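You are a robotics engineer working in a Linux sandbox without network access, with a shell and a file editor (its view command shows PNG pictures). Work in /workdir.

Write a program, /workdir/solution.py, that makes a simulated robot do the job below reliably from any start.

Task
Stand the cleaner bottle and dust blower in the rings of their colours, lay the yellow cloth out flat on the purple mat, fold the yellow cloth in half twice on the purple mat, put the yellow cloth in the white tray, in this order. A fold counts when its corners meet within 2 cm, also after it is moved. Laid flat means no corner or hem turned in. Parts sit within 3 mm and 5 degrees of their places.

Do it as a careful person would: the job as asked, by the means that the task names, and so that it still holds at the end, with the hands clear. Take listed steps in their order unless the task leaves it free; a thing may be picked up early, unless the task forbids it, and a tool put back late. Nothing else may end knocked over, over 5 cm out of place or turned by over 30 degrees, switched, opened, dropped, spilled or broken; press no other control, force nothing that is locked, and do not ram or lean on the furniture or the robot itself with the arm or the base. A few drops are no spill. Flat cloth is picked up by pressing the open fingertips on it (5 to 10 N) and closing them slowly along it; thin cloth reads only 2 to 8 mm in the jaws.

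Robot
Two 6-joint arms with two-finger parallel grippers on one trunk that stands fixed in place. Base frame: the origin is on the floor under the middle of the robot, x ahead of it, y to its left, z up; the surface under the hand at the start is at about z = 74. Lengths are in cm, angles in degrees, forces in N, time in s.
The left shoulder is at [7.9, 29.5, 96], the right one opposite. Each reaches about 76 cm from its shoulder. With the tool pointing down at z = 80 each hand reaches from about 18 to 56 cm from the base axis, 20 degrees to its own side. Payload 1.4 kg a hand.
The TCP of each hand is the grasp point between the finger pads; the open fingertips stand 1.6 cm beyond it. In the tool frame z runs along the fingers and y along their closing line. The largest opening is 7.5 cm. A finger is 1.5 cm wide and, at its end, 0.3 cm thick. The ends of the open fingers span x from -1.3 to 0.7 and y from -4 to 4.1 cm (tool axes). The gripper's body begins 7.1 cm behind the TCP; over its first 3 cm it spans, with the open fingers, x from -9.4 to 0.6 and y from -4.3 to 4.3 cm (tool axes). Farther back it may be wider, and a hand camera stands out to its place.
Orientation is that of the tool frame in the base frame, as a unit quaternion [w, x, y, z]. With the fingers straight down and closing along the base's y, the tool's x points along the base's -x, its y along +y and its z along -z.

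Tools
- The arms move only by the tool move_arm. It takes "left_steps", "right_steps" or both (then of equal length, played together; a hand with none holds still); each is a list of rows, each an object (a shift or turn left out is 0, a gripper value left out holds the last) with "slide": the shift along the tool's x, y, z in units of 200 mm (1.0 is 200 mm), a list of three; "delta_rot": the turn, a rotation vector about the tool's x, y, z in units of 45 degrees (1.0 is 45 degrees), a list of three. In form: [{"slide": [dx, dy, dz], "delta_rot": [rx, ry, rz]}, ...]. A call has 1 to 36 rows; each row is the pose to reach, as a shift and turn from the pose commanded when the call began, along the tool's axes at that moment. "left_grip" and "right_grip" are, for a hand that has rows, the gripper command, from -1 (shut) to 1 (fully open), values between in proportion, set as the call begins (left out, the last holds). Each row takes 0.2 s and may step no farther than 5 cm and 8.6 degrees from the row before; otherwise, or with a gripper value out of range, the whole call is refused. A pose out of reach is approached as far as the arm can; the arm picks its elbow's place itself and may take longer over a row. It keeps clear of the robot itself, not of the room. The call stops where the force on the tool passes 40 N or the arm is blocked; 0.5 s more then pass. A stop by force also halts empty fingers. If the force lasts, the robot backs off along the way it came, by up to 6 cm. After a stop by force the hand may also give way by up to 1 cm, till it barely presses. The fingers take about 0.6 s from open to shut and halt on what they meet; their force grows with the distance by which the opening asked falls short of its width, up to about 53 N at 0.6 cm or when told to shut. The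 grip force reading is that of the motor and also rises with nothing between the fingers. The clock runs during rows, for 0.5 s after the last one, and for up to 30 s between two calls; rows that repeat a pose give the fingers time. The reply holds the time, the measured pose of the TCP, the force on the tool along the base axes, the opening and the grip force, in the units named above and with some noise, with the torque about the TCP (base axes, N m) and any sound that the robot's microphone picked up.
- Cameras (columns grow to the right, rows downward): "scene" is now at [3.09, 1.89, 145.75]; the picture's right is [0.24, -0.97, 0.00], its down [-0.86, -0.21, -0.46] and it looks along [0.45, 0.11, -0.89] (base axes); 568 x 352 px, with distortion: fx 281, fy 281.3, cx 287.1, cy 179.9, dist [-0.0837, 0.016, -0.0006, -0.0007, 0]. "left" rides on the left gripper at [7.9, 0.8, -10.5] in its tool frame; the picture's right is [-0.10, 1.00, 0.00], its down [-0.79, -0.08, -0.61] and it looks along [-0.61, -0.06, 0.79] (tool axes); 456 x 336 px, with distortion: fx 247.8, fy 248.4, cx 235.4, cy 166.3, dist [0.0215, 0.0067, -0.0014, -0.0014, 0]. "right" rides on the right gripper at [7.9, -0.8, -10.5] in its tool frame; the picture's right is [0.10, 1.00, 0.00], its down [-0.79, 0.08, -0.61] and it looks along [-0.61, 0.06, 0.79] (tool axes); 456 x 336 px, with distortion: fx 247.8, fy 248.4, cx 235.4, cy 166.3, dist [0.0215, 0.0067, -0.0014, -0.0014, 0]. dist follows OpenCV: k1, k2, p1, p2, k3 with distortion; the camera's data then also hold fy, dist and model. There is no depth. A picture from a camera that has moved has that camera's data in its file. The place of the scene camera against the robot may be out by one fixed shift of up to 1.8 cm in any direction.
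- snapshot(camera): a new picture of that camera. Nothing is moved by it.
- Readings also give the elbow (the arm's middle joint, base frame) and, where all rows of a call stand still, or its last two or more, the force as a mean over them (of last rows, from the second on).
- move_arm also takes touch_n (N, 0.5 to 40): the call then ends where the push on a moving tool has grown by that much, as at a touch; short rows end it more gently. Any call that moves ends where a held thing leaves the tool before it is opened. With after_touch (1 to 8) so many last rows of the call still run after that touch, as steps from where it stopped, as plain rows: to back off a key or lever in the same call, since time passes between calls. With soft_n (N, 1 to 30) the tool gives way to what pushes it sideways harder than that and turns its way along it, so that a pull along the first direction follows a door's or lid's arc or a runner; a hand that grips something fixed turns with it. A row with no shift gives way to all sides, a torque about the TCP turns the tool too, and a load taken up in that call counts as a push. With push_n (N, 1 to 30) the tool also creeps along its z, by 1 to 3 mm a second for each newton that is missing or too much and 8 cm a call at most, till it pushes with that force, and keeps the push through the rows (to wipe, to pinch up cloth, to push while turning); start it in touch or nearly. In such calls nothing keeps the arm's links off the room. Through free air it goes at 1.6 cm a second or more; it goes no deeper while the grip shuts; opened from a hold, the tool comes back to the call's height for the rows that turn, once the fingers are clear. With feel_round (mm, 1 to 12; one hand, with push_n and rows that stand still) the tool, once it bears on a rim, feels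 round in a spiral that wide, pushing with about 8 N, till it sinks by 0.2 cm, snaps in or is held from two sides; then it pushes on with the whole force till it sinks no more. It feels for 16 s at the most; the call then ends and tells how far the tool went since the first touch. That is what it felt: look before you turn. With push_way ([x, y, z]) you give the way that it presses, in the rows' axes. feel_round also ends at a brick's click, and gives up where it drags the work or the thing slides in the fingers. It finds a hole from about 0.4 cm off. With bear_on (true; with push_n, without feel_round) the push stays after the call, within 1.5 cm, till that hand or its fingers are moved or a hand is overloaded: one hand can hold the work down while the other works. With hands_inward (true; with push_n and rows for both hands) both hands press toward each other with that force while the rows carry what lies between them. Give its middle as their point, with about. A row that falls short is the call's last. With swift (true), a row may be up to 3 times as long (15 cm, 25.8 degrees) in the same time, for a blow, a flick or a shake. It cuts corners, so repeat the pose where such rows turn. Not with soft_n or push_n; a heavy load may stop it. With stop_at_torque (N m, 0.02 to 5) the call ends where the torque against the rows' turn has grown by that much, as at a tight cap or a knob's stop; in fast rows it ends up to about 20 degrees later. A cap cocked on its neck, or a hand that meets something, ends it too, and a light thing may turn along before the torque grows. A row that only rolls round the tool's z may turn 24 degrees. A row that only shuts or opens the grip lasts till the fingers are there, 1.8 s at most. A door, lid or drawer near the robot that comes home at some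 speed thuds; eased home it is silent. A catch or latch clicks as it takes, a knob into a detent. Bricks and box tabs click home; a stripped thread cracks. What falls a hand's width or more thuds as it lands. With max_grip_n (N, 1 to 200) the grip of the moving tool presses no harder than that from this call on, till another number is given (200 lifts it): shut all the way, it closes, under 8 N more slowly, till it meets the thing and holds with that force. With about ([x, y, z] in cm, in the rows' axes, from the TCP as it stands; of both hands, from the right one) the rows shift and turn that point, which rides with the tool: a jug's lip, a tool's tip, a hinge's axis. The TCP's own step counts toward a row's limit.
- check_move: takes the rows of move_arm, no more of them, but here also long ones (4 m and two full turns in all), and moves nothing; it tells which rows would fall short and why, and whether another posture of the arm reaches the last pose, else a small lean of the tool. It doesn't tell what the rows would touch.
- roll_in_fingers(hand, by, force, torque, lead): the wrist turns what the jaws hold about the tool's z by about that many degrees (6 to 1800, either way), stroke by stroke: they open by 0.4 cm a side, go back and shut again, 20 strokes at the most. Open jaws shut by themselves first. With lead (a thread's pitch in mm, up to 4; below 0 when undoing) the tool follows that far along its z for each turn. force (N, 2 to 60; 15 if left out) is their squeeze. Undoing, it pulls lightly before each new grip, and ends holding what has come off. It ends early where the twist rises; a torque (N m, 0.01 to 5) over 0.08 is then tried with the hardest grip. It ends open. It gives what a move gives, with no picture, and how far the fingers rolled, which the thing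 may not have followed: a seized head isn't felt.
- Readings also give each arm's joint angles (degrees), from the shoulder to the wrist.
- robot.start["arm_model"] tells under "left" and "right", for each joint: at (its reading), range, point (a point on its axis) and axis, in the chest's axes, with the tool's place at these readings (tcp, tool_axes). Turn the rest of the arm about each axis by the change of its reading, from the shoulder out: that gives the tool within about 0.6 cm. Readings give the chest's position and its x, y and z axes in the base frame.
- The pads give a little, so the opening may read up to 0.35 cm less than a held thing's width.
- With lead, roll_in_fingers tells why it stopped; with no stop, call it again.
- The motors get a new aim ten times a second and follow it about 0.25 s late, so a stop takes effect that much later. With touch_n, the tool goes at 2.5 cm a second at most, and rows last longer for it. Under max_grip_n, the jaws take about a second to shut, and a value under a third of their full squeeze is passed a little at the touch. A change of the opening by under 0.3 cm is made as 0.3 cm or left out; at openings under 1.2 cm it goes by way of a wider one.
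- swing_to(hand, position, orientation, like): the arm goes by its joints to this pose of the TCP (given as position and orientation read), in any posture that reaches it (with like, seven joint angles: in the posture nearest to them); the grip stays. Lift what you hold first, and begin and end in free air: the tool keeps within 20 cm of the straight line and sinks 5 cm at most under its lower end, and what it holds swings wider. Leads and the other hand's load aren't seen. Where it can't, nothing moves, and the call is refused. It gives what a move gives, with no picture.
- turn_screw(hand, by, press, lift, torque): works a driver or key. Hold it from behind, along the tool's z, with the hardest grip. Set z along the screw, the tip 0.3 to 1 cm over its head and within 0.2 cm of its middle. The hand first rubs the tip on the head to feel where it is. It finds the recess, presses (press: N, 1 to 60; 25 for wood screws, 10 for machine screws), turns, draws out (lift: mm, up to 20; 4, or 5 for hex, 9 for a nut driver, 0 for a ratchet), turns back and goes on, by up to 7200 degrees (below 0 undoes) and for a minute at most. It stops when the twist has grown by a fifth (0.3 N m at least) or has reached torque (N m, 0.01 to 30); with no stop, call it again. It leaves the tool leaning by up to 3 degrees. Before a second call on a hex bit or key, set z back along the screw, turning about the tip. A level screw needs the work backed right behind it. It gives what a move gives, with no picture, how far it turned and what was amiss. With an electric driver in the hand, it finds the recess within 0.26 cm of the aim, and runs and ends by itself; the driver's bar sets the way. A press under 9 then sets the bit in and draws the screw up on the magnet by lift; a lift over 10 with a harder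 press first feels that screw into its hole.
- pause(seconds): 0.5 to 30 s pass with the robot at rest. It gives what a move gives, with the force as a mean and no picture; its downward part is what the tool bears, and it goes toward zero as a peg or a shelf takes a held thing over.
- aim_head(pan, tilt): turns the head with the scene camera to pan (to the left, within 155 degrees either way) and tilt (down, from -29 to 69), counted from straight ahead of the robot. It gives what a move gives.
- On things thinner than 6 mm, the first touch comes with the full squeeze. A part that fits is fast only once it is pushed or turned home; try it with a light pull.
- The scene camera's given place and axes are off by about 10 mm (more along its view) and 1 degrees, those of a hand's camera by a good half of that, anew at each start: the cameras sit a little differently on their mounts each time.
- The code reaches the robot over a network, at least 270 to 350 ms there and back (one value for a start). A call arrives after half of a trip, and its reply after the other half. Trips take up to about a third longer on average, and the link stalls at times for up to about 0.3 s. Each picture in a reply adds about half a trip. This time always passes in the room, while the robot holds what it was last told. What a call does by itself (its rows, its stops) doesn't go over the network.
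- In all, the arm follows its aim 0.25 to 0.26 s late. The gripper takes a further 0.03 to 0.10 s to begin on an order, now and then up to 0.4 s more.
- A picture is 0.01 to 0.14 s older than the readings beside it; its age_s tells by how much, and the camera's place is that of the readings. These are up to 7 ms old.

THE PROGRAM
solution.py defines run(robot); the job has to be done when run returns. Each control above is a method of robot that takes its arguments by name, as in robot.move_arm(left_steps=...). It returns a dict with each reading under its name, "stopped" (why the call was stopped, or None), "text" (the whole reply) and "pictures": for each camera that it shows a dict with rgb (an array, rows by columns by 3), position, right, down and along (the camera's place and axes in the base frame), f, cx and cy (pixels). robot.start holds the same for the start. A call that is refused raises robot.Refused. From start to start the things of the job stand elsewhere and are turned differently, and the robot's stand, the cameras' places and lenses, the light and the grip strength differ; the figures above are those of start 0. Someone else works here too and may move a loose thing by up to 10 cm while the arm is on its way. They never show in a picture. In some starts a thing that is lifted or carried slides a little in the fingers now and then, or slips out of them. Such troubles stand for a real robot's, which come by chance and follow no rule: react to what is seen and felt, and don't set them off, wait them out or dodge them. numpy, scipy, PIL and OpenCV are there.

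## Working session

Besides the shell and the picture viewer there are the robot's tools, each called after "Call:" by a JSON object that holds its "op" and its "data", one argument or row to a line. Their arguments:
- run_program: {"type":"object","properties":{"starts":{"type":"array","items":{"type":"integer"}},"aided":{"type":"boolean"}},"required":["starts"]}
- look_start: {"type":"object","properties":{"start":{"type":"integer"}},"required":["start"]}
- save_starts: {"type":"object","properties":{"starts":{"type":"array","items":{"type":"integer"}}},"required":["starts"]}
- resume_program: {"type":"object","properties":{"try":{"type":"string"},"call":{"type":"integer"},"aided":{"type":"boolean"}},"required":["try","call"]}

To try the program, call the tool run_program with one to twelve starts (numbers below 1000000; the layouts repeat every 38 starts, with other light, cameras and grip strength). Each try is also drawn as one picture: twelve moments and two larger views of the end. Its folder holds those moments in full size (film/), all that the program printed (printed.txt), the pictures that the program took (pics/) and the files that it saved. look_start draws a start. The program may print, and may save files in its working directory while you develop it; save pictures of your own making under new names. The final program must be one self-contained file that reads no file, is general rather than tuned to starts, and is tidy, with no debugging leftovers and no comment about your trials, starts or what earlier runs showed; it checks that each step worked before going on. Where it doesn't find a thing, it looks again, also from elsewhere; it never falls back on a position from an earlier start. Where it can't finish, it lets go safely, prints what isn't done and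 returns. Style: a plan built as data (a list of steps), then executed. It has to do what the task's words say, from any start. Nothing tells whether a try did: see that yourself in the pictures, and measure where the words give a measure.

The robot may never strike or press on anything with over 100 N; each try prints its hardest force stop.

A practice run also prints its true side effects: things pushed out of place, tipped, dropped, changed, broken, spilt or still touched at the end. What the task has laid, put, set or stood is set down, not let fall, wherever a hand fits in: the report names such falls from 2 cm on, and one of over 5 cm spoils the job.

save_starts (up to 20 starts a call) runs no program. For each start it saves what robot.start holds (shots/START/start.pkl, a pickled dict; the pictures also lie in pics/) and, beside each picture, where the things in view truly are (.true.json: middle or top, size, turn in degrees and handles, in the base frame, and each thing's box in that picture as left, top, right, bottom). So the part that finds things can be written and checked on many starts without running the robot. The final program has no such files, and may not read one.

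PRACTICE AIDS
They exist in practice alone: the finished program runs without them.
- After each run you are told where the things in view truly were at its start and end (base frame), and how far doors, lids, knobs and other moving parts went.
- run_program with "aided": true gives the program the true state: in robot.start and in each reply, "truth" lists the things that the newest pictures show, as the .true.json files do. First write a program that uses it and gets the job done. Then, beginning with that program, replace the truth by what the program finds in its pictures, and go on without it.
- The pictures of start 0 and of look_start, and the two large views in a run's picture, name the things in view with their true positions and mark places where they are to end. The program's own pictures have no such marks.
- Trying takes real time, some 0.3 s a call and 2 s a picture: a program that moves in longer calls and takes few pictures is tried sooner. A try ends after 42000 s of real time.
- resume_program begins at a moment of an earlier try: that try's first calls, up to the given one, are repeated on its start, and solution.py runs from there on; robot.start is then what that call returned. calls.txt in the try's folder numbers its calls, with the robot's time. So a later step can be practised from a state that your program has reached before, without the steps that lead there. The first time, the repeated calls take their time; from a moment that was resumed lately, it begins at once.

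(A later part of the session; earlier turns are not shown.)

```bash
cd /workdir; cat src/70_stand.py; for s in 1 21 34 12; do echo == $s; cut -c1-200 runs/108_start$s/dbg.txt; done; echo; cut -c1-200 runs/089_start12/dbg.txt
```

```text
class Stander:
    """Stands the bottle and the blower in their rings."""

    def __init__(self, worker):
        self.worker = worker
        self.rig, self.survey, self.poses = worker.rig, worker.survey, worker.poses

    def on_bench(self, point):
        x, y = self.survey.to_mat(point)
        return abs(x) < MAT[0] / 2 + 1 and abs(y) < 56

    def ring_spot(self, thing):
        return self.worker.in_tray(RING_SPOTS[thing])

    def spot_in(self, view, thing):
        """Looks for a thing all over one picture and notes its pose."""
        RINGS[thing].blot(view, (self.ring_spot(thing), np.eye(3)), 1.0)
        score, pose = thing.find(view, self.worker.table, self.on_bench)
        if score < 0.18:
            return False
        standing = pose[1][2, 2] > 0.5
        self.poses[thing] = thing.fit(view, pose, [1, 1, 0.2, 0.5, 0.5, 0.5] if standing else [1, 1, 0.6, 6, 6, 10])[1]
        return True

    def locate(self, thing):
        """Finds the tray and both things; for the one wanted, with the hands' cameras too if need be."""
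        worker = self.worker
        view = worker.overview()
        if not worker.locate_tray(view) and not worker.tray:
            raise Trouble("the tray is not in sight")
        seen = {each: self.spot_in(view, each) for each in RINGS}
        if seen[thing]:
            return
        for hand, arm in worker.arms.items():
            for reach, twist in ((30, 0), (30, 50), (42, 85), (30, -50), (42, -85)):
                way = arm.bearing_to(self.survey.mat_middle)
                worker.travel(hand, (at(arm.linkage.base + reach * heading(way), worker.table + 22), facing(way + twist, 5)))
                if self.spot_in(self.survey.look(hand), thing):
                    return
            worker.park(hand)
        raise Trouble(f"the {thing.name} is not in sight")

    @staticmethod
    def way_in(grasp):
        """The far and the near pose on the way to a grasp, then the grasp."""
        return [shifted(grasp, grasp[1] @ back) for back in ([3.5, 0, -13], [2, 0, -4], [0, 0, 0])]

    @staticmethod
    def upright(hold, spot, yaw):
        """The tool's pose that stands a held thing on a spot."""
        axis = hold[1][:, 2]
        axes = facing(yaw, math.degrees(math.atan2(-axis[0], -axis[2])))
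        axes = turn(np.degrees(np.cross(axes @ axis, UP))) @ axes
        return spot - axes @ hold[0], axes

    def best_setting(self, hand, thing, hold, spot):
        """Merit and yaw of the best way to stand a held thing on a spot."""
        options = []
        for twist in range(-90, 91, 15):
            yaw = self.worker.arms[hand].bearing_to(spot) + twist
            pose = self.upright(hold, spot, yaw)
            margin = self.worker.margin(hand, self.way_in(pose) + [shifted(pose, 5 * UP)], thing)
            options.append((min(margin, 1.5) - 0.008 * abs(twist), yaw))
        return max(options)

    def grasps(self, hand, thing):
        """Ways to take a thing where it is, the best first: merit, the tool's pose and the hold that it gives."""
        base, frame = self.poses[thing]
        axis = frame[:, 2]
        point = base + axis * GRIP_LEVEL[thing]
        if axis[2] > 0.9:
            way = self.worker.arms[hand].bearing_to(point)
            styles = [(way + twist, lean, 0.008 * abs(twist) + 0.02 * abs(lean - 22))
                      for lean in (14, 22, 32, 44, 56, 64, 72) for twist in range(-90, 91, 15)]
        else:
            styles = [(bearing(axis) + twist, lean, 0) for twist in (0, 180) for lean in (-33, -22, -10, 10, 25, 35, 44)]
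        options = []
        for yaw, lean, cost in styles:
            grasp = point, facing(yaw, lean)
            margin = self.worker.margin(hand, self.way_in(grasp) + [shifted(grasp, 5 * UP)], thing)
            options.append((min(margin, 1.5) - cost, grasp, ((base - point) @ grasp[1], grasp[1].T @ frame)))
        return sorted(options, key=lambda option: -option[0])

    def free_spots(self, thing):
        """Places on the mat where a thing can be put down for a new grasp, those near its ring first."""
        spots = at(self.survey.from_mat(grid(18, 6) - [4, 0]), self.worker.table)
        spots = spots[self.worker.free_space(spots + 3 * UP, thing) > 8]
        return spots[np.argsort(length(spots - self.ring_spot(thing)))][::2]

    def plan(self, thing):
        """Hand, grasp and the spot to stand the thing on: None for its ring, if one grasp allows that."""
        options = {}
        for hand in HANDS:
            for merit, grasp, hold in self.grasps(hand, thing):
                if merit > -1.3:
                    options.setdefault((hand, round(math.atan2(hold[1][0, 2], hold[1][2, 2]), 1)), (merit, grasp, hold))
        standing = self.poses[thing][1][2, 2] > 0.9
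        for spot in [None] * int(standing) + list(self.free_spots(thing)):
            plans = []
            for (hand, _), (merit, grasp, hold) in options.items():
                setting = self.best_setting(hand, thing, hold, self.ring_spot(thing) if spot is None else spot)[0]
                if setting > -0.3:
                    plans.append((merit + setting, hand, grasp, spot))
            if plans:
                return max(plans, key=lambda plan: plan[0])[1:]
        return None

    def lay_anew(self, thing):
        """Lays a fallen thing down where a hand can take it so as to stand it up."""
        merit, grasp, hand = max(((*self.grasps(hand, thing)[0][:2], hand) for hand in HANDS), key=lambda option: option[0])
        if merit < -1.3:
            raise Trouble(f"no hand gets at the {thing.name}")
        hold = self.pick(hand, thing, grasp)
        if hold is None:
            return
        for spot in self.free_spots(thing)[::-1]:
            for twist in (80, -80, 120, -120, 40, -40, 0):
                pose = spot + thing.radius * UP, turn([0, 0, twist]) @ grasp[1]
                if self.worker.margin(hand, self.way_in(pose), load=(thing, hold)) > 1:
                    self.poses[thing] = pose[0] + pose[1] @ hold[0], pose[1] @ hold[1]
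                    if self.plan(thing):
                        self.worker.travel(hand, shifted(pose, 4 * UP), (thing, hold), step=2.5)
                        self.rig.move({hand: shifted(pose, -0.3 * UP)}, step=0.5, touch_n=7)
                        return self.let_go(hand)
        self.rig.move({hand: grasp}, step=0.5, touch_n=7)
        self.let_go(hand)
        raise Trouble(f"the {thing.name} cannot be stood up")

    def pick(self, hand, thing, grasp):
        """Goes to a thing, looking again on the way, and grips it; gives the hold, or None if that failed."""
        worker, arm = self.worker, self.worker.arms[hand]
        if not worker.travel(hand, self.way_in(grasp)[0], opening=JAWS, hold=1):
            return None
        standing = self.poses[thing][1][2, 2] > 0.9
        spread = [1, 1, 0.25, 1, 1, 1] if standing else [1, 1, 0.6, 6, 6, 10]
        for stage in (1, 2, 3):
            view = self.survey.look(hand)
            score, pose = thing.search(view, self.poses[thing], 3 if stage == 1 else 0.9, 0.3)
            share, pose = thing.fit(view, pose, spread)
            point = pose[0] + pose[1][:, 2] * GRIP_LEVEL[thing]
            if score < 0.2 or share < 0.4 or length(point - grasp[0]) > (4, 1.5, 1)[stage - 1]:
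                self.rig.move({hand: self.way_in(grasp)[0]})
                return None
            self.poses[thing] = pose
            twist = 0 if standing else wrap(bearing(pose[1][:, 2]) - bearing(grasp[1][:, 1]) - 90, 180)
            grasp = point, turn([0, 0, twist]) @ grasp[1]
            if not self.rig.move({hand: self.way_in(grasp)[min(stage, 2)]}, step=2, hold=1, exact=stage > 1):
                self.rig.move({hand: self.way_in(grasp)[0]})
                return None
        position, axes = arm.pose
        hold = (pose[0] - position) @ axes * [1, 0, 1], axes.T @ pose[1]
        self.rig.grip([hand], 0, max_grip_n=20)
        self.rig.grip([hand], 0)
        if not (self.holding(hand) and self.rig.move({hand: shifted(arm.goal, 5 * UP)}, step=1.5)):
            self.let_go(hand)
            return None
        return hold

    def holding(self, hand):
        return 2.5 < self.worker.arms[hand].gap < 5.4

    def let_go(self, hand):
        self.rig.grip([hand], JAWS)
        self.rig.move({hand: self.way_in(self.worker.arms[hand].goal)[1::-1]}, step=2, hold=1)

    def see_hold(self, hand, view, thing, hold):
        """The hold as a picture shows it; the thing may have slid or turned between the fingers."""
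        position, axes = self.worker.arms[hand].pose

        def turned(roll, pitch):
            change = axes @ turn([0, pitch, 0]) @ turn([roll, 0, 0])
            return position + change @ hold[0], change @ hold[1]

        roll = max(range(-20, 21, 2), key=lambda angle: thing.likeness(view, turned(angle, 0))[0] * (1 if angle else 1.2))
        guesses, slides = [], np.arange(-1, 4.1, 0.5)
        for pitch in range(-40, 41, 8):
            pose = turned(roll, pitch)
            scores = thing.likeness(view, pose, -slides[:, None] * pose[1][:, 2])
            guesses += [(score * (1 if pitch or slide else 1.3) - 0.002 * abs(pitch), shifted(pose, -slide * pose[1][:, 2]))
                        for score, slide in zip(scores, slides)]
        fits = [(0.25, turned(roll, 0))]
        for favour, pose in ((0.1, turned(roll, 0)), (-0.05, max(guesses, key=lambda guess: guess[0])[1])):
            along = np.c_[np.cross(axes[:, 1], pose[1][:, 2]), axes[:, 1], pose[1][:, 2]]
            share, pose = thing.fit(view, pose, [0.1, 0.15, 0.4, 4 if roll else 1.5, 3, 1], along, SQUEEZED[thing])
            fits.append((share + favour, pose))
        pose = max(fits, key=lambda fit: fit[0])[1]
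        return (pose[0] - position) @ axes, axes.T @ pose[1]

    def held_pose(self, hand, hold):
        position, axes = self.worker.arms[hand].pose
        return position + axes @ hold[0], axes @ hold[1]

    def lower(self, hand, hold, spot, yaw):
        """Lowers the held thing till it bears on something; gives how high its foot is then over the spot."""
        for touch in (5, 7, 8, 9):
            before = self.held_pose(hand, hold)[0][2]
            self.rig.move({hand: self.upright(hold, spot - 0.9 * UP, yaw)}, step=0.4, exact=touch == 5, touch_n=touch)
            height = self.held_pose(hand, hold)[0][2]
            if (touch > 5 and before - height < 0.25) or height < spot[2] + 0.3 or not self.holding(hand):
                break
        return height - spot[2]

    def set_down(self, hand, thing, hold, spot):
        """Stands the held thing on the mat."""
        yaw = self.best_setting(hand, thing, hold, spot)[1]
        lift = max(0, self.worker.table + 14 - self.worker.arms[hand].goal[0][2])
        self.worker.travel(hand, shifted(self.worker.arms[hand].goal, lift * UP), (thing, hold), step=2.5)
        for height in (5, 1.5):
            if self.holding(hand):
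                self.worker.travel(hand, self.upright(hold, spot + height * UP, yaw), (thing, hold), step=2.5, hold=1)
                hold = self.see_hold(hand, self.survey.look(hand), thing, hold)
        if self.holding(hand):
            self.lower(hand, hold, spot, yaw)
        self.let_go(hand)

    def beside_ring(self, hand, thing, hold, yaw):
        """Poses with the held thing next to its ring, those first from which the camera sees all of the ring."""
        spot, options = self.ring_spot(thing), []
        ring = spot + at([(RINGS[thing].radius + 1) * heading(way) for way in range(0, 360, 45)], 1)
        for side in (-9, -6, 6, 9):
            for dip in (0, 15, 30, 45):
                for back in (2.5, 6, 10, 14):
                    shift = at(side * heading(yaw + 90) - back * heading(yaw), max(RINGS[thing].height, 2.6) + 1.8)
                    position, axes = self.upright(hold, spot + shift, yaw)
                    pose = position, axes @ turn([0, dip, 0])
                    eye = position + pose[1] @ self.survey.mounts[hand][0]
                    x, _, z = (spot - eye) @ pose[1]
                    hidden = thing.hides((position + pose[1] @ hold[0], pose[1] @ hold[1]), ring, eye, reach=28).mean()
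                    margin = self.worker.margin(hand, [pose], load=(thing, hold))
                    options.append((min(margin, 1) + min(-x / z - 0.27, 0) * 10 - 2 * hidden -
                                    0.01 * dip - 0.03 * back - 0.03 * abs(side), pose))
        return [pose for _, pose in sorted(options, key=lambda option: -option[0])]

    def see_ring(self, hand, thing, hold):
        """The hold and the ring's place from one picture; the latter is None if the ring is not there."""
        view = self.survey.look(hand)
        hold = self.see_hold(hand, view, thing, hold)
        ring, held = RINGS[thing], self.held_pose(hand, hold)
        thing.blot(view, held)
        score, pose = ring.search(view, (self.ring_spot(thing), np.eye(3)), 3, 0.3)
        fits = [ring.fit(view, shifted(pose, shift * view.axes[:, 1] * [1, 1, 0]), [1, 1, 0.25, 0.3, 0.3, 0.3], cover=(thing, held))
                for shift in (0, -0.5, 0.5)]
        share, pose = max(fits, key=lambda fit: fit[0])
        return hold, pose[0] if share > 0.6 and score > 0.4 else None

    def line_up(self, hand, thing, hold, spot, yaw):
        """The ring's place, corrected sideways by a picture with the held thing over it."""
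        view, held, along = self.survey.look(hand), self.held_pose(hand, hold), turn([0, 0, yaw])
        share, pose = RINGS[thing].fit(view, (spot, np.eye(3)), [0.03, 0.3, 0.03, 0.1, 0.1, 0.1], along, cover=(thing, held))
        return pose[0] if share > 0.4 else spot

    def insert(self, hand, thing, hold):
        """Carries the held thing to its ring and lowers it in; gives whether it stands there, and the hold."""
        worker, rim, unseen = self.worker, RINGS[thing].height, 0
        for nudge in [(0, 0), (0, 0), (0.4, 0), (-0.4, 0), (0, 0.4), (0, -0.4), (0.75, 0), (-0.75, 0)]:
            yaw = self.best_setting(hand, thing, hold, self.ring_spot(thing))[1]
            worker.travel(hand, self.beside_ring(hand, thing, hold, yaw)[unseen], (thing, hold), step=2.5, hold=1)
            if not self.holding(hand):
                break
            hold, spot = self.see_ring(hand, thing, hold)
            if spot is None:
                worker.locate_tray(self.survey.look("scene"))
                unseen += 1
                continue
            merit, yaw = self.best_setting(hand, thing, hold, spot)
            if merit < -0.7:
                break
            self.rig.move({hand: self.upright(hold, spot + (rim + 2.2) * UP, yaw)}, step=1.5, exact=True)
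            self.rig.move({hand: self.upright(hold, spot + (rim + 1.4) * UP, yaw)}, step=0.5, hold=1, exact=True)
            spot = self.line_up(hand, thing, hold, spot, yaw) + turn([0, 0, yaw]) @ at(nudge, 0)
            self.rig.move({hand: self.upright(hold, spot + (rim + 0.6) * UP, yaw)}, step=0.5, hold=1, exact=True)
            if self.holding(hand) and self.lower(hand, hold, spot, yaw) < 0.7 and self.holding(hand):
                self.poses[thing] = spot, np.eye(3)
                return True, hold
            if not self.holding(hand):
                break
            clear = spot[2] + rim + 2 - self.held_pose(hand, hold)[0][2]
            self.rig.move({hand: shifted(worker.arms[hand].goal, max(clear, 1.5) * UP)}, step=1)
        return False, hold

    def stands(self, view, thing, spot, leeway):
        """Whether a picture shows the thing upright on a spot."""
        score, pose = thing.search(view, (spot, np.eye(3)), 2.4, 0.3)
        pose = thing.fit(view, pose, [1, 1, 0.2, 0.5, 0.5, 0.5], cover=(RINGS[thing], (spot, np.eye(3))))[1]
        return score > 0.18 and length(pose[0][:2] - spot[:2]) < leeway

    def stand(self, thing):
        for _ in range(10):
            self.locate(thing)
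            plan = self.plan(thing)
            if plan is None:
                self.lay_anew(thing)
                continue
            hand, grasp, spot = plan
            hold = self.pick(hand, thing, grasp)
            if hold is None:
                continue
            seated, hold = self.insert(hand, thing, hold) if spot is None else (False, hold)
            if seated:
                self.let_go(hand)
                spot = self.poses[thing][0]
                if self.stands(self.survey.look(hand), thing, spot, 1.0) or self.stands(self.worker.overview(), thing, spot, 1.0):
                    return
            elif self.holding(hand):
                spots = self.free_spots(thing) if spot is None else [spot]
                self.set_down(hand, thing, hold, max(spots, key=lambda s: min(self.best_setting(hand, thing, hold, s)[0], 1)))
            else:
                self.let_go(hand)
        raise Trouble(f"the {thing.name} does not stand in its ring")
== 1
[62] == stood cleaner bottle t=108
[187] == END t=331
== 21
[127] == END t=232
== 34
[62] == stood cleaner bottle t=109
[194] == END t=370
== 12
[63] == stood cleaner bottle t=106
[154] == END t=268

[63] == stood cleaner bottle t=105
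[206] == END t=350
```

View /workdir/runs/108_start21/film.png

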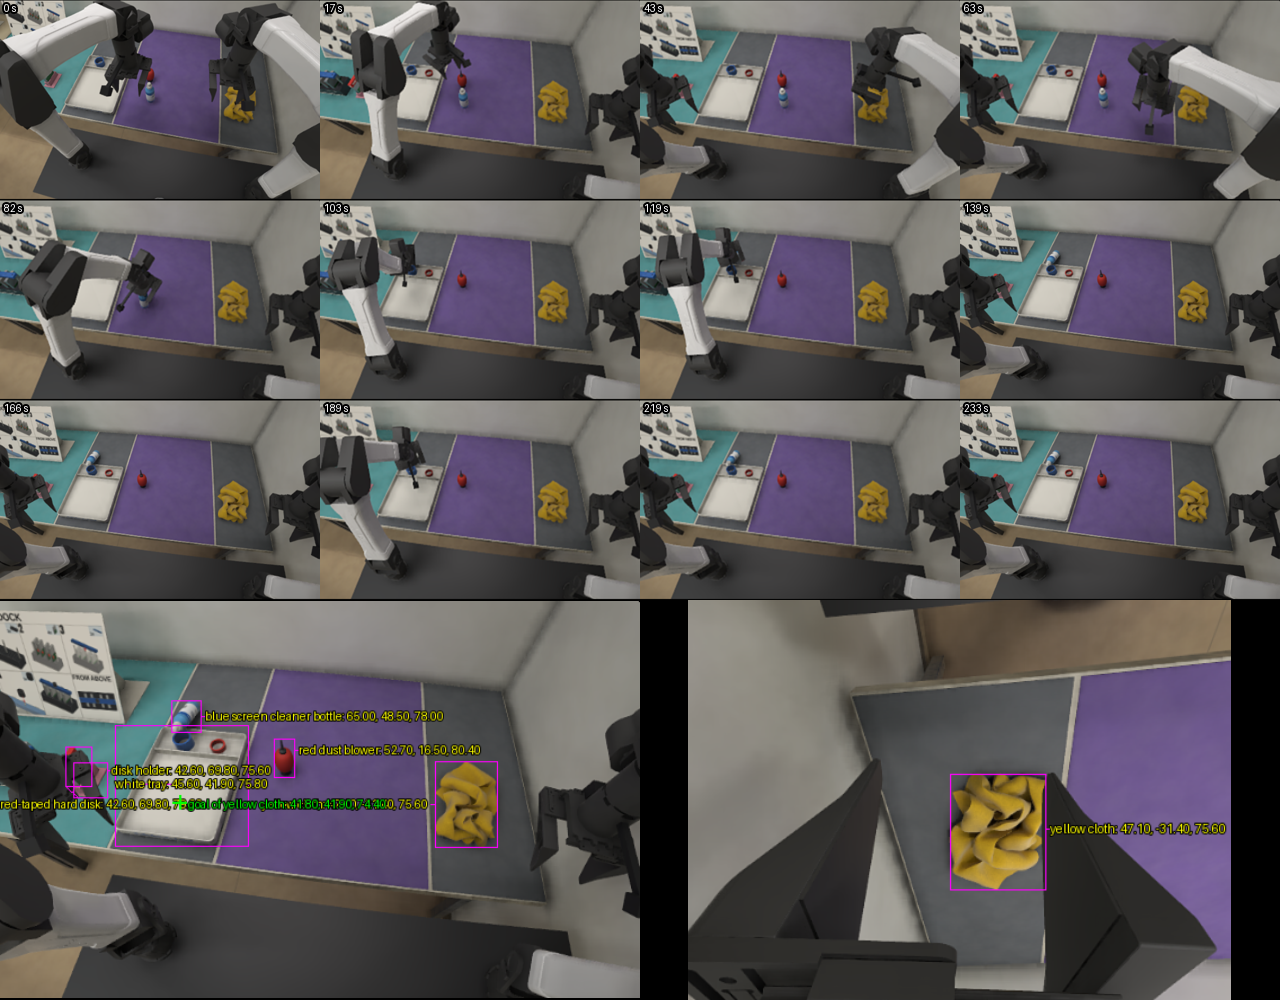

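```bash
cd /workdir && mkdir -p old/v7 && cp src/*.py old/v7/ && wc -l src/*.py && cat src/70_stand.py
```

```text
   230 src/10_geometry.py
   137 src/20_rig.py
   176 src/30_survey.py
   175 src/40_things.py
   148 src/50_sheet.py
   175 src/60_job.py
   311 src/70_stand.py
   437 src/80_cloth.py
   156 src/85_fold.py
    35 src/90_plan.py
  1980 total


class Stander:
    """Stands the bottle and the blower in their rings."""

    def __init__(self, worker):
        self.worker = worker
        self.rig, self.survey, self.poses = worker.rig, worker.survey, worker.poses

    def on_bench(self, point):
        x, y = self.survey.to_mat(point)
        return abs(x) < MAT[0] / 2 + 1 and abs(y) < 56

    def ring_spot(self, thing):
        return self.worker.in_tray(RING_SPOTS[thing])

    def spot_in(self, view, thing):
        """Looks for a thing all over one picture and notes its pose."""
        RINGS[thing].blot(view, (self.ring_spot(thing), np.eye(3)), 1.0)
        score, pose = thing.find(view, self.worker.table, self.on_bench)
        if score < 0.18:
            return False
        standing = pose[1][2, 2] > 0.5
        self.poses[thing] = thing.fit(view, pose, [1, 1, 0.2, 0.5, 0.5, 0.5] if standing else [1, 1, 0.6, 6, 6, 10])[1]
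        return True

    def locate(self, thing):
        """Finds the tray and both things; for the one wanted, with the hands' cameras too if need be."""
        worker = self.worker
        view = worker.overview()
        if not worker.locate_tray(view) and not worker.tray:
            raise Trouble("the tray is not in sight")
        seen = {each: self.spot_in(view, each) for each in RINGS}
        if seen[thing]:
            return
        for hand, arm in worker.arms.items():
            for reach, twist in ((30, 0), (30, 50), (42, 85), (30, -50), (42, -85)):
                way = arm.bearing_to(self.survey.mat_middle)
                worker.travel(hand, (at(arm.linkage.base + reach * heading(way), worker.table + 22), facing(way + twist, 5)))
                if self.spot_in(self.survey.look(hand), thing):
                    return
            worker.park(hand)
        raise Trouble(f"the {thing.name} is not in sight")

    @staticmethod
    def way_in(grasp):
        """The far and the near pose on the way to a grasp, then the grasp."""
        return [shifted(grasp, grasp[1] @ back) for back in ([3.5, 0, -13], [2, 0, -4], [0, 0, 0])]

    @staticmethod
    def upright(hold, spot, yaw):
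        """The tool's pose that stands a held thing on a spot."""
        axis = hold[1][:, 2]
        axes = facing(yaw, math.degrees(math.atan2(-axis[0], -axis[2])))
        axes = turn(np.degrees(np.cross(axes @ axis, UP))) @ axes
        return spot - axes @ hold[0], axes

    def best_setting(self, hand, thing, hold, spot):
        """Merit and yaw of the best way to stand a held thing on a spot."""
        options = []
        for twist in range(-90, 91, 15):
            yaw = self.worker.arms[hand].bearing_to(spot) + twist
            pose = self.upright(hold, spot, yaw)
            margin = self.worker.margin(hand, self.way_in(pose) + [shifted(pose, 5 * UP)], thing)
            options.append((min(margin, 1.5) - 0.008 * abs(twist), yaw))
        return max(options)

    def grasps(self, hand, thing):
        """Ways to take a thing where it is, the best first: merit, the tool's pose and the hold that it gives."""
        base, frame = self.poses[thing]
        axis = frame[:, 2]
        point = base + axis * GRIP_LEVEL[thing]
        if axis[2] > 0.9:
            way = self.worker.arms[hand].bearing_to(point)
            styles = [(way + twist, lean, 0.008 * abs(twist) + 0.02 * abs(lean - 22))
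                      for lean in (14, 22, 32, 44, 56, 64, 72) for twist in range(-90, 91, 15)]
        else:
            styles = [(bearing(axis) + twist, lean, 0) for twist in (0, 180) for lean in (-33, -22, -10, 10, 25, 35, 44)]
        options = []
        for yaw, lean, cost in styles:
            grasp = point, facing(yaw, lean)
            margin = self.worker.margin(hand, self.way_in(grasp) + [shifted(grasp, 5 * UP)], thing)
            options.append((min(margin, 1.5) - cost, grasp, ((base - point) @ grasp[1], grasp[1].T @ frame)))
        return sorted(options, key=lambda option: -option[0])

    def free_spots(self, thing):
        """Places on the mat where a thing can be put down for a new grasp, those near its ring first."""
        spots = at(self.survey.from_mat(grid(18, 6) - [4, 0]), self.worker.table)
        spots = spots[self.worker.free_space(spots + 3 * UP, thing) > 8]
        return spots[np.argsort(length(spots - self.ring_spot(thing)))][::2]

    def plan(self, thing):
        """Hand, grasp and the spot to stand the thing on: None for its ring, if one grasp allows that."""
        options = {}
        for hand in HANDS:
            for merit, grasp, hold in self.grasps(hand, thing):
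                if merit > -1.3:
                    options.setdefault((hand, round(math.atan2(hold[1][0, 2], hold[1][2, 2]), 1)), (merit, grasp, hold))
        standing = self.poses[thing][1][2, 2] > 0.9
        for spot in [None] * int(standing) + list(self.free_spots(thing)):
            plans = []
            for (hand, _), (merit, grasp, hold) in options.items():
                setting = self.best_setting(hand, thing, hold, self.ring_spot(thing) if spot is None else spot)[0]
                if setting > -0.3:
                    plans.append((merit + setting, hand, grasp, spot))
            if plans:
                return max(plans, key=lambda plan: plan[0])[1:]
        return None

    def lay_anew(self, thing):
        """Lays a fallen thing down where a hand can take it so as to stand it up."""
        merit, grasp, hand = max(((*self.grasps(hand, thing)[0][:2], hand) for hand in HANDS), key=lambda option: option[0])
        if merit < -1.3:
            raise Trouble(f"no hand gets at the {thing.name}")
        hold = self.pick(hand, thing, grasp)
        if hold is None:
            return
        for spot in self.free_spots(thing)[::-1]:
            for twist in (80, -80, 120, -120, 40, -40, 0):
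                pose = spot + thing.radius * UP, turn([0, 0, twist]) @ grasp[1]
                if self.worker.margin(hand, self.way_in(pose), load=(thing, hold)) > 1:
                    self.poses[thing] = pose[0] + pose[1] @ hold[0], pose[1] @ hold[1]
                    if self.plan(thing):
                        self.worker.travel(hand, shifted(pose, 4 * UP), (thing, hold), step=2.5)
                        self.rig.move({hand: shifted(pose, -0.3 * UP)}, step=0.5, touch_n=7)
                        return self.let_go(hand)
        self.rig.move({hand: grasp}, step=0.5, touch_n=7)
        self.let_go(hand)
        raise Trouble(f"the {thing.name} cannot be stood up")

    def pick(self, hand, thing, grasp):
        """Goes to a thing, looking again on the way, and grips it; gives the hold, or None if that failed."""
        worker, arm = self.worker, self.worker.arms[hand]
        if not worker.travel(hand, self.way_in(grasp)[0], opening=JAWS, hold=1):
            return None
        standing = self.poses[thing][1][2, 2] > 0.9
        spread = [1, 1, 0.25, 1, 1, 1] if standing else [1, 1, 0.6, 6, 6, 10]
        for stage in (1, 2, 3):
            view = self.survey.look(hand)
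            score, pose = thing.search(view, self.poses[thing], 3 if stage == 1 else 0.9, 0.3)
            share, pose = thing.fit(view, pose, spread)
            point = pose[0] + pose[1][:, 2] * GRIP_LEVEL[thing]
            if score < 0.2 or share < 0.4 or length(point - grasp[0]) > (4, 1.5, 1)[stage - 1]:
                self.rig.move({hand: self.way_in(grasp)[0]})
                return None
            self.poses[thing] = pose
            twist = 0 if standing else wrap(bearing(pose[1][:, 2]) - bearing(grasp[1][:, 1]) - 90, 180)
            grasp = point, turn([0, 0, twist]) @ grasp[1]
            if not self.rig.move({hand: self.way_in(grasp)[min(stage, 2)]}, step=2, hold=1, exact=stage > 1):
                self.rig.move({hand: self.way_in(grasp)[0]})
                return None
        position, axes = arm.pose
        hold = (pose[0] - position) @ axes * [1, 0, 1], axes.T @ pose[1]
        self.rig.grip([hand], 0, max_grip_n=20)
        self.rig.grip([hand], 0)
        if not (self.holding(hand) and self.rig.move({hand: shifted(arm.goal, 5 * UP)}, step=1.5)):
            self.let_go(hand)
            return None
        return hold

    def holding(self, hand):
        return 2.5 < self.worker.arms[hand].gap < 5.4

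    def let_go(self, hand):
        self.rig.grip([hand], JAWS)
        self.rig.move({hand: self.way_in(self.worker.arms[hand].goal)[1::-1]}, step=2, hold=1)

    def see_hold(self, hand, view, thing, hold):
        """The hold as a picture shows it; the thing may have slid or turned between the fingers."""
        position, axes = self.worker.arms[hand].pose

        def turned(roll, pitch):
            change = axes @ turn([0, pitch, 0]) @ turn([roll, 0, 0])
            return position + change @ hold[0], change @ hold[1]

        roll = max(range(-20, 21, 2), key=lambda angle: thing.likeness(view, turned(angle, 0))[0] * (1 if angle else 1.2))
        guesses, slides = [], np.arange(-1, 4.1, 0.5)
        for pitch in range(-40, 41, 8):
            pose = turned(roll, pitch)
            scores = thing.likeness(view, pose, -slides[:, None] * pose[1][:, 2])
            guesses += [(score * (1 if pitch or slide else 1.3) - 0.002 * abs(pitch), shifted(pose, -slide * pose[1][:, 2]))
                        for score, slide in zip(scores, slides)]
        fits = [(0.25, turned(roll, 0))]
        for favour, pose in ((0.1, turned(roll, 0)), (-0.05, max(guesses, key=lambda guess: guess[0])[1])):
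            along = np.c_[np.cross(axes[:, 1], pose[1][:, 2]), axes[:, 1], pose[1][:, 2]]
            share, pose = thing.fit(view, pose, [0.1, 0.15, 0.4, 4 if roll else 1.5, 3, 1], along, SQUEEZED[thing])
            fits.append((share + favour, pose))
        pose = max(fits, key=lambda fit: fit[0])[1]
        return (pose[0] - position) @ axes, axes.T @ pose[1]

    def held_pose(self, hand, hold):
        position, axes = self.worker.arms[hand].pose
        return position + axes @ hold[0], axes @ hold[1]

    def lower(self, hand, hold, spot, yaw):
        """Lowers the held thing till it bears on something; gives how high its foot is then over the spot."""
        for touch in (5, 7, 8, 9):
            before = self.held_pose(hand, hold)[0][2]
            self.rig.move({hand: self.upright(hold, spot - 0.9 * UP, yaw)}, step=0.4, exact=touch == 5, touch_n=touch)
            height = self.held_pose(hand, hold)[0][2]
            if (touch > 5 and before - height < 0.25) or height < spot[2] + 0.3 or not self.holding(hand):
                break
        return height - spot[2]

    def set_down(self, hand, thing, hold, spot):
        """Stands the held thing on the mat."""
        yaw = self.best_setting(hand, thing, hold, spot)[1]
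        lift = max(0, self.worker.table + 14 - self.worker.arms[hand].goal[0][2])
        self.worker.travel(hand, shifted(self.worker.arms[hand].goal, lift * UP), (thing, hold), step=2.5)
        for height in (5, 1.5):
            if self.holding(hand):
                self.worker.travel(hand, self.upright(hold, spot + height * UP, yaw), (thing, hold), step=2.5, hold=1)
                hold = self.see_hold(hand, self.survey.look(hand), thing, hold)
        if self.holding(hand):
            self.lower(hand, hold, spot, yaw)
        self.let_go(hand)

    def beside_ring(self, hand, thing, hold, yaw):
        """Poses with the held thing next to its ring, those first from which the camera sees all of the ring."""
        spot, options = self.ring_spot(thing), []
        ring = spot + at([(RINGS[thing].radius + 1) * heading(way) for way in range(0, 360, 45)], 1)
        for side in (-9, -6, 6, 9):
            for dip in (0, 15, 30, 45):
                for back in (2.5, 6, 10, 14):
                    shift = at(side * heading(yaw + 90) - back * heading(yaw), max(RINGS[thing].height, 2.6) + 1.8)
                    position, axes = self.upright(hold, spot + shift, yaw)
                    pose = position, axes @ turn([0, dip, 0])
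                    eye = position + pose[1] @ self.survey.mounts[hand][0]
                    x, _, z = (spot - eye) @ pose[1]
                    hidden = thing.hides((position + pose[1] @ hold[0], pose[1] @ hold[1]), ring, eye, reach=28).mean()
                    margin = self.worker.margin(hand, [pose], load=(thing, hold))
                    options.append((min(margin, 1) + min(-x / z - 0.27, 0) * 10 - 2 * hidden -
                                    0.01 * dip - 0.03 * back - 0.03 * abs(side), pose))
        return [pose for _, pose in sorted(options, key=lambda option: -option[0])]

    def see_ring(self, hand, thing, hold):
        """The hold and the ring's place from one picture; the latter is None if the ring is not there."""
        view = self.survey.look(hand)
        hold = self.see_hold(hand, view, thing, hold)
        ring, held = RINGS[thing], self.held_pose(hand, hold)
        thing.blot(view, held)
        score, pose = ring.search(view, (self.ring_spot(thing), np.eye(3)), 3, 0.3)
        fits = [ring.fit(view, shifted(pose, shift * view.axes[:, 1] * [1, 1, 0]), [1, 1, 0.25, 0.3, 0.3, 0.3], cover=(thing, held))
                for shift in (0, -0.5, 0.5)]
        share, pose = max(fits, key=lambda fit: fit[0])
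        return hold, pose[0] if share > 0.6 and score > 0.4 else None

    def line_up(self, hand, thing, hold, spot, yaw):
        """The ring's place, corrected sideways by a picture with the held thing over it."""
        view, held, along = self.survey.look(hand), self.held_pose(hand, hold), turn([0, 0, yaw])
        share, pose = RINGS[thing].fit(view, (spot, np.eye(3)), [0.03, 0.3, 0.03, 0.1, 0.1, 0.1], along, cover=(thing, held))
        return pose[0] if share > 0.4 else spot

    def insert(self, hand, thing, hold):
        """Carries the held thing to its ring and lowers it in; gives whether it stands there, and the hold."""
        worker, rim, unseen = self.worker, RINGS[thing].height, 0
        for nudge in [(0, 0), (0, 0), (0.4, 0), (-0.4, 0), (0, 0.4), (0, -0.4), (0.75, 0), (-0.75, 0)]:
            yaw = self.best_setting(hand, thing, hold, self.ring_spot(thing))[1]
            worker.travel(hand, self.beside_ring(hand, thing, hold, yaw)[unseen], (thing, hold), step=2.5, hold=1)
            if not self.holding(hand):
                break
            hold, spot = self.see_ring(hand, thing, hold)
            if spot is None:
                worker.locate_tray(self.survey.look("scene"))
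                unseen += 1
                continue
            merit, yaw = self.best_setting(hand, thing, hold, spot)
            if merit < -0.7:
                break
            self.rig.move({hand: self.upright(hold, spot + (rim + 2.2) * UP, yaw)}, step=1.5, exact=True)
            self.rig.move({hand: self.upright(hold, spot + (rim + 1.4) * UP, yaw)}, step=0.5, hold=1, exact=True)
            spot = self.line_up(hand, thing, hold, spot, yaw) + turn([0, 0, yaw]) @ at(nudge, 0)
            self.rig.move({hand: self.upright(hold, spot + (rim + 0.6) * UP, yaw)}, step=0.5, hold=1, exact=True)
            if self.holding(hand) and self.lower(hand, hold, spot, yaw) < 0.7 and self.holding(hand):
                self.poses[thing] = spot, np.eye(3)
                return True, hold
            if not self.holding(hand):
                break
            clear = spot[2] + rim + 2 - self.held_pose(hand, hold)[0][2]
            self.rig.move({hand: shifted(worker.arms[hand].goal, max(clear, 1.5) * UP)}, step=1)
        return False, hold

    def stands(self, view, thing, spot, leeway):
        """Whether a picture shows the thing upright on a spot."""
        score, pose = thing.search(view, (spot, np.eye(3)), 2.4, 0.3)
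        pose = thing.fit(view, pose, [1, 1, 0.2, 0.5, 0.5, 0.5], cover=(RINGS[thing], (spot, np.eye(3))))[1]
        return score > 0.18 and length(pose[0][:2] - spot[:2]) < leeway

    def stand(self, thing):
        for _ in range(10):
            self.locate(thing)
            plan = self.plan(thing)
            if plan is None:
                self.lay_anew(thing)
                continue
            hand, grasp, spot = plan
            hold = self.pick(hand, thing, grasp)
            if hold is None:
                continue
            seated, hold = self.insert(hand, thing, hold) if spot is None else (False, hold)
            if seated:
                self.let_go(hand)
                spot = self.poses[thing][0]
                if self.stands(self.survey.look(hand), thing, spot, 1.0) or self.stands(self.worker.overview(), thing, spot, 1.0):
                    return
            elif self.holding(hand):
                spots = self.free_spots(thing) if spot is None else [spot]
                self.set_down(hand, thing, hold, max(spots, key=lambda s: min(self.best_setting(hand, thing, hold, s)[0], 1)))
            else:
                self.let_go(hand)
        raise Trouble(f"the {thing.name} does not stand in its ring")
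```

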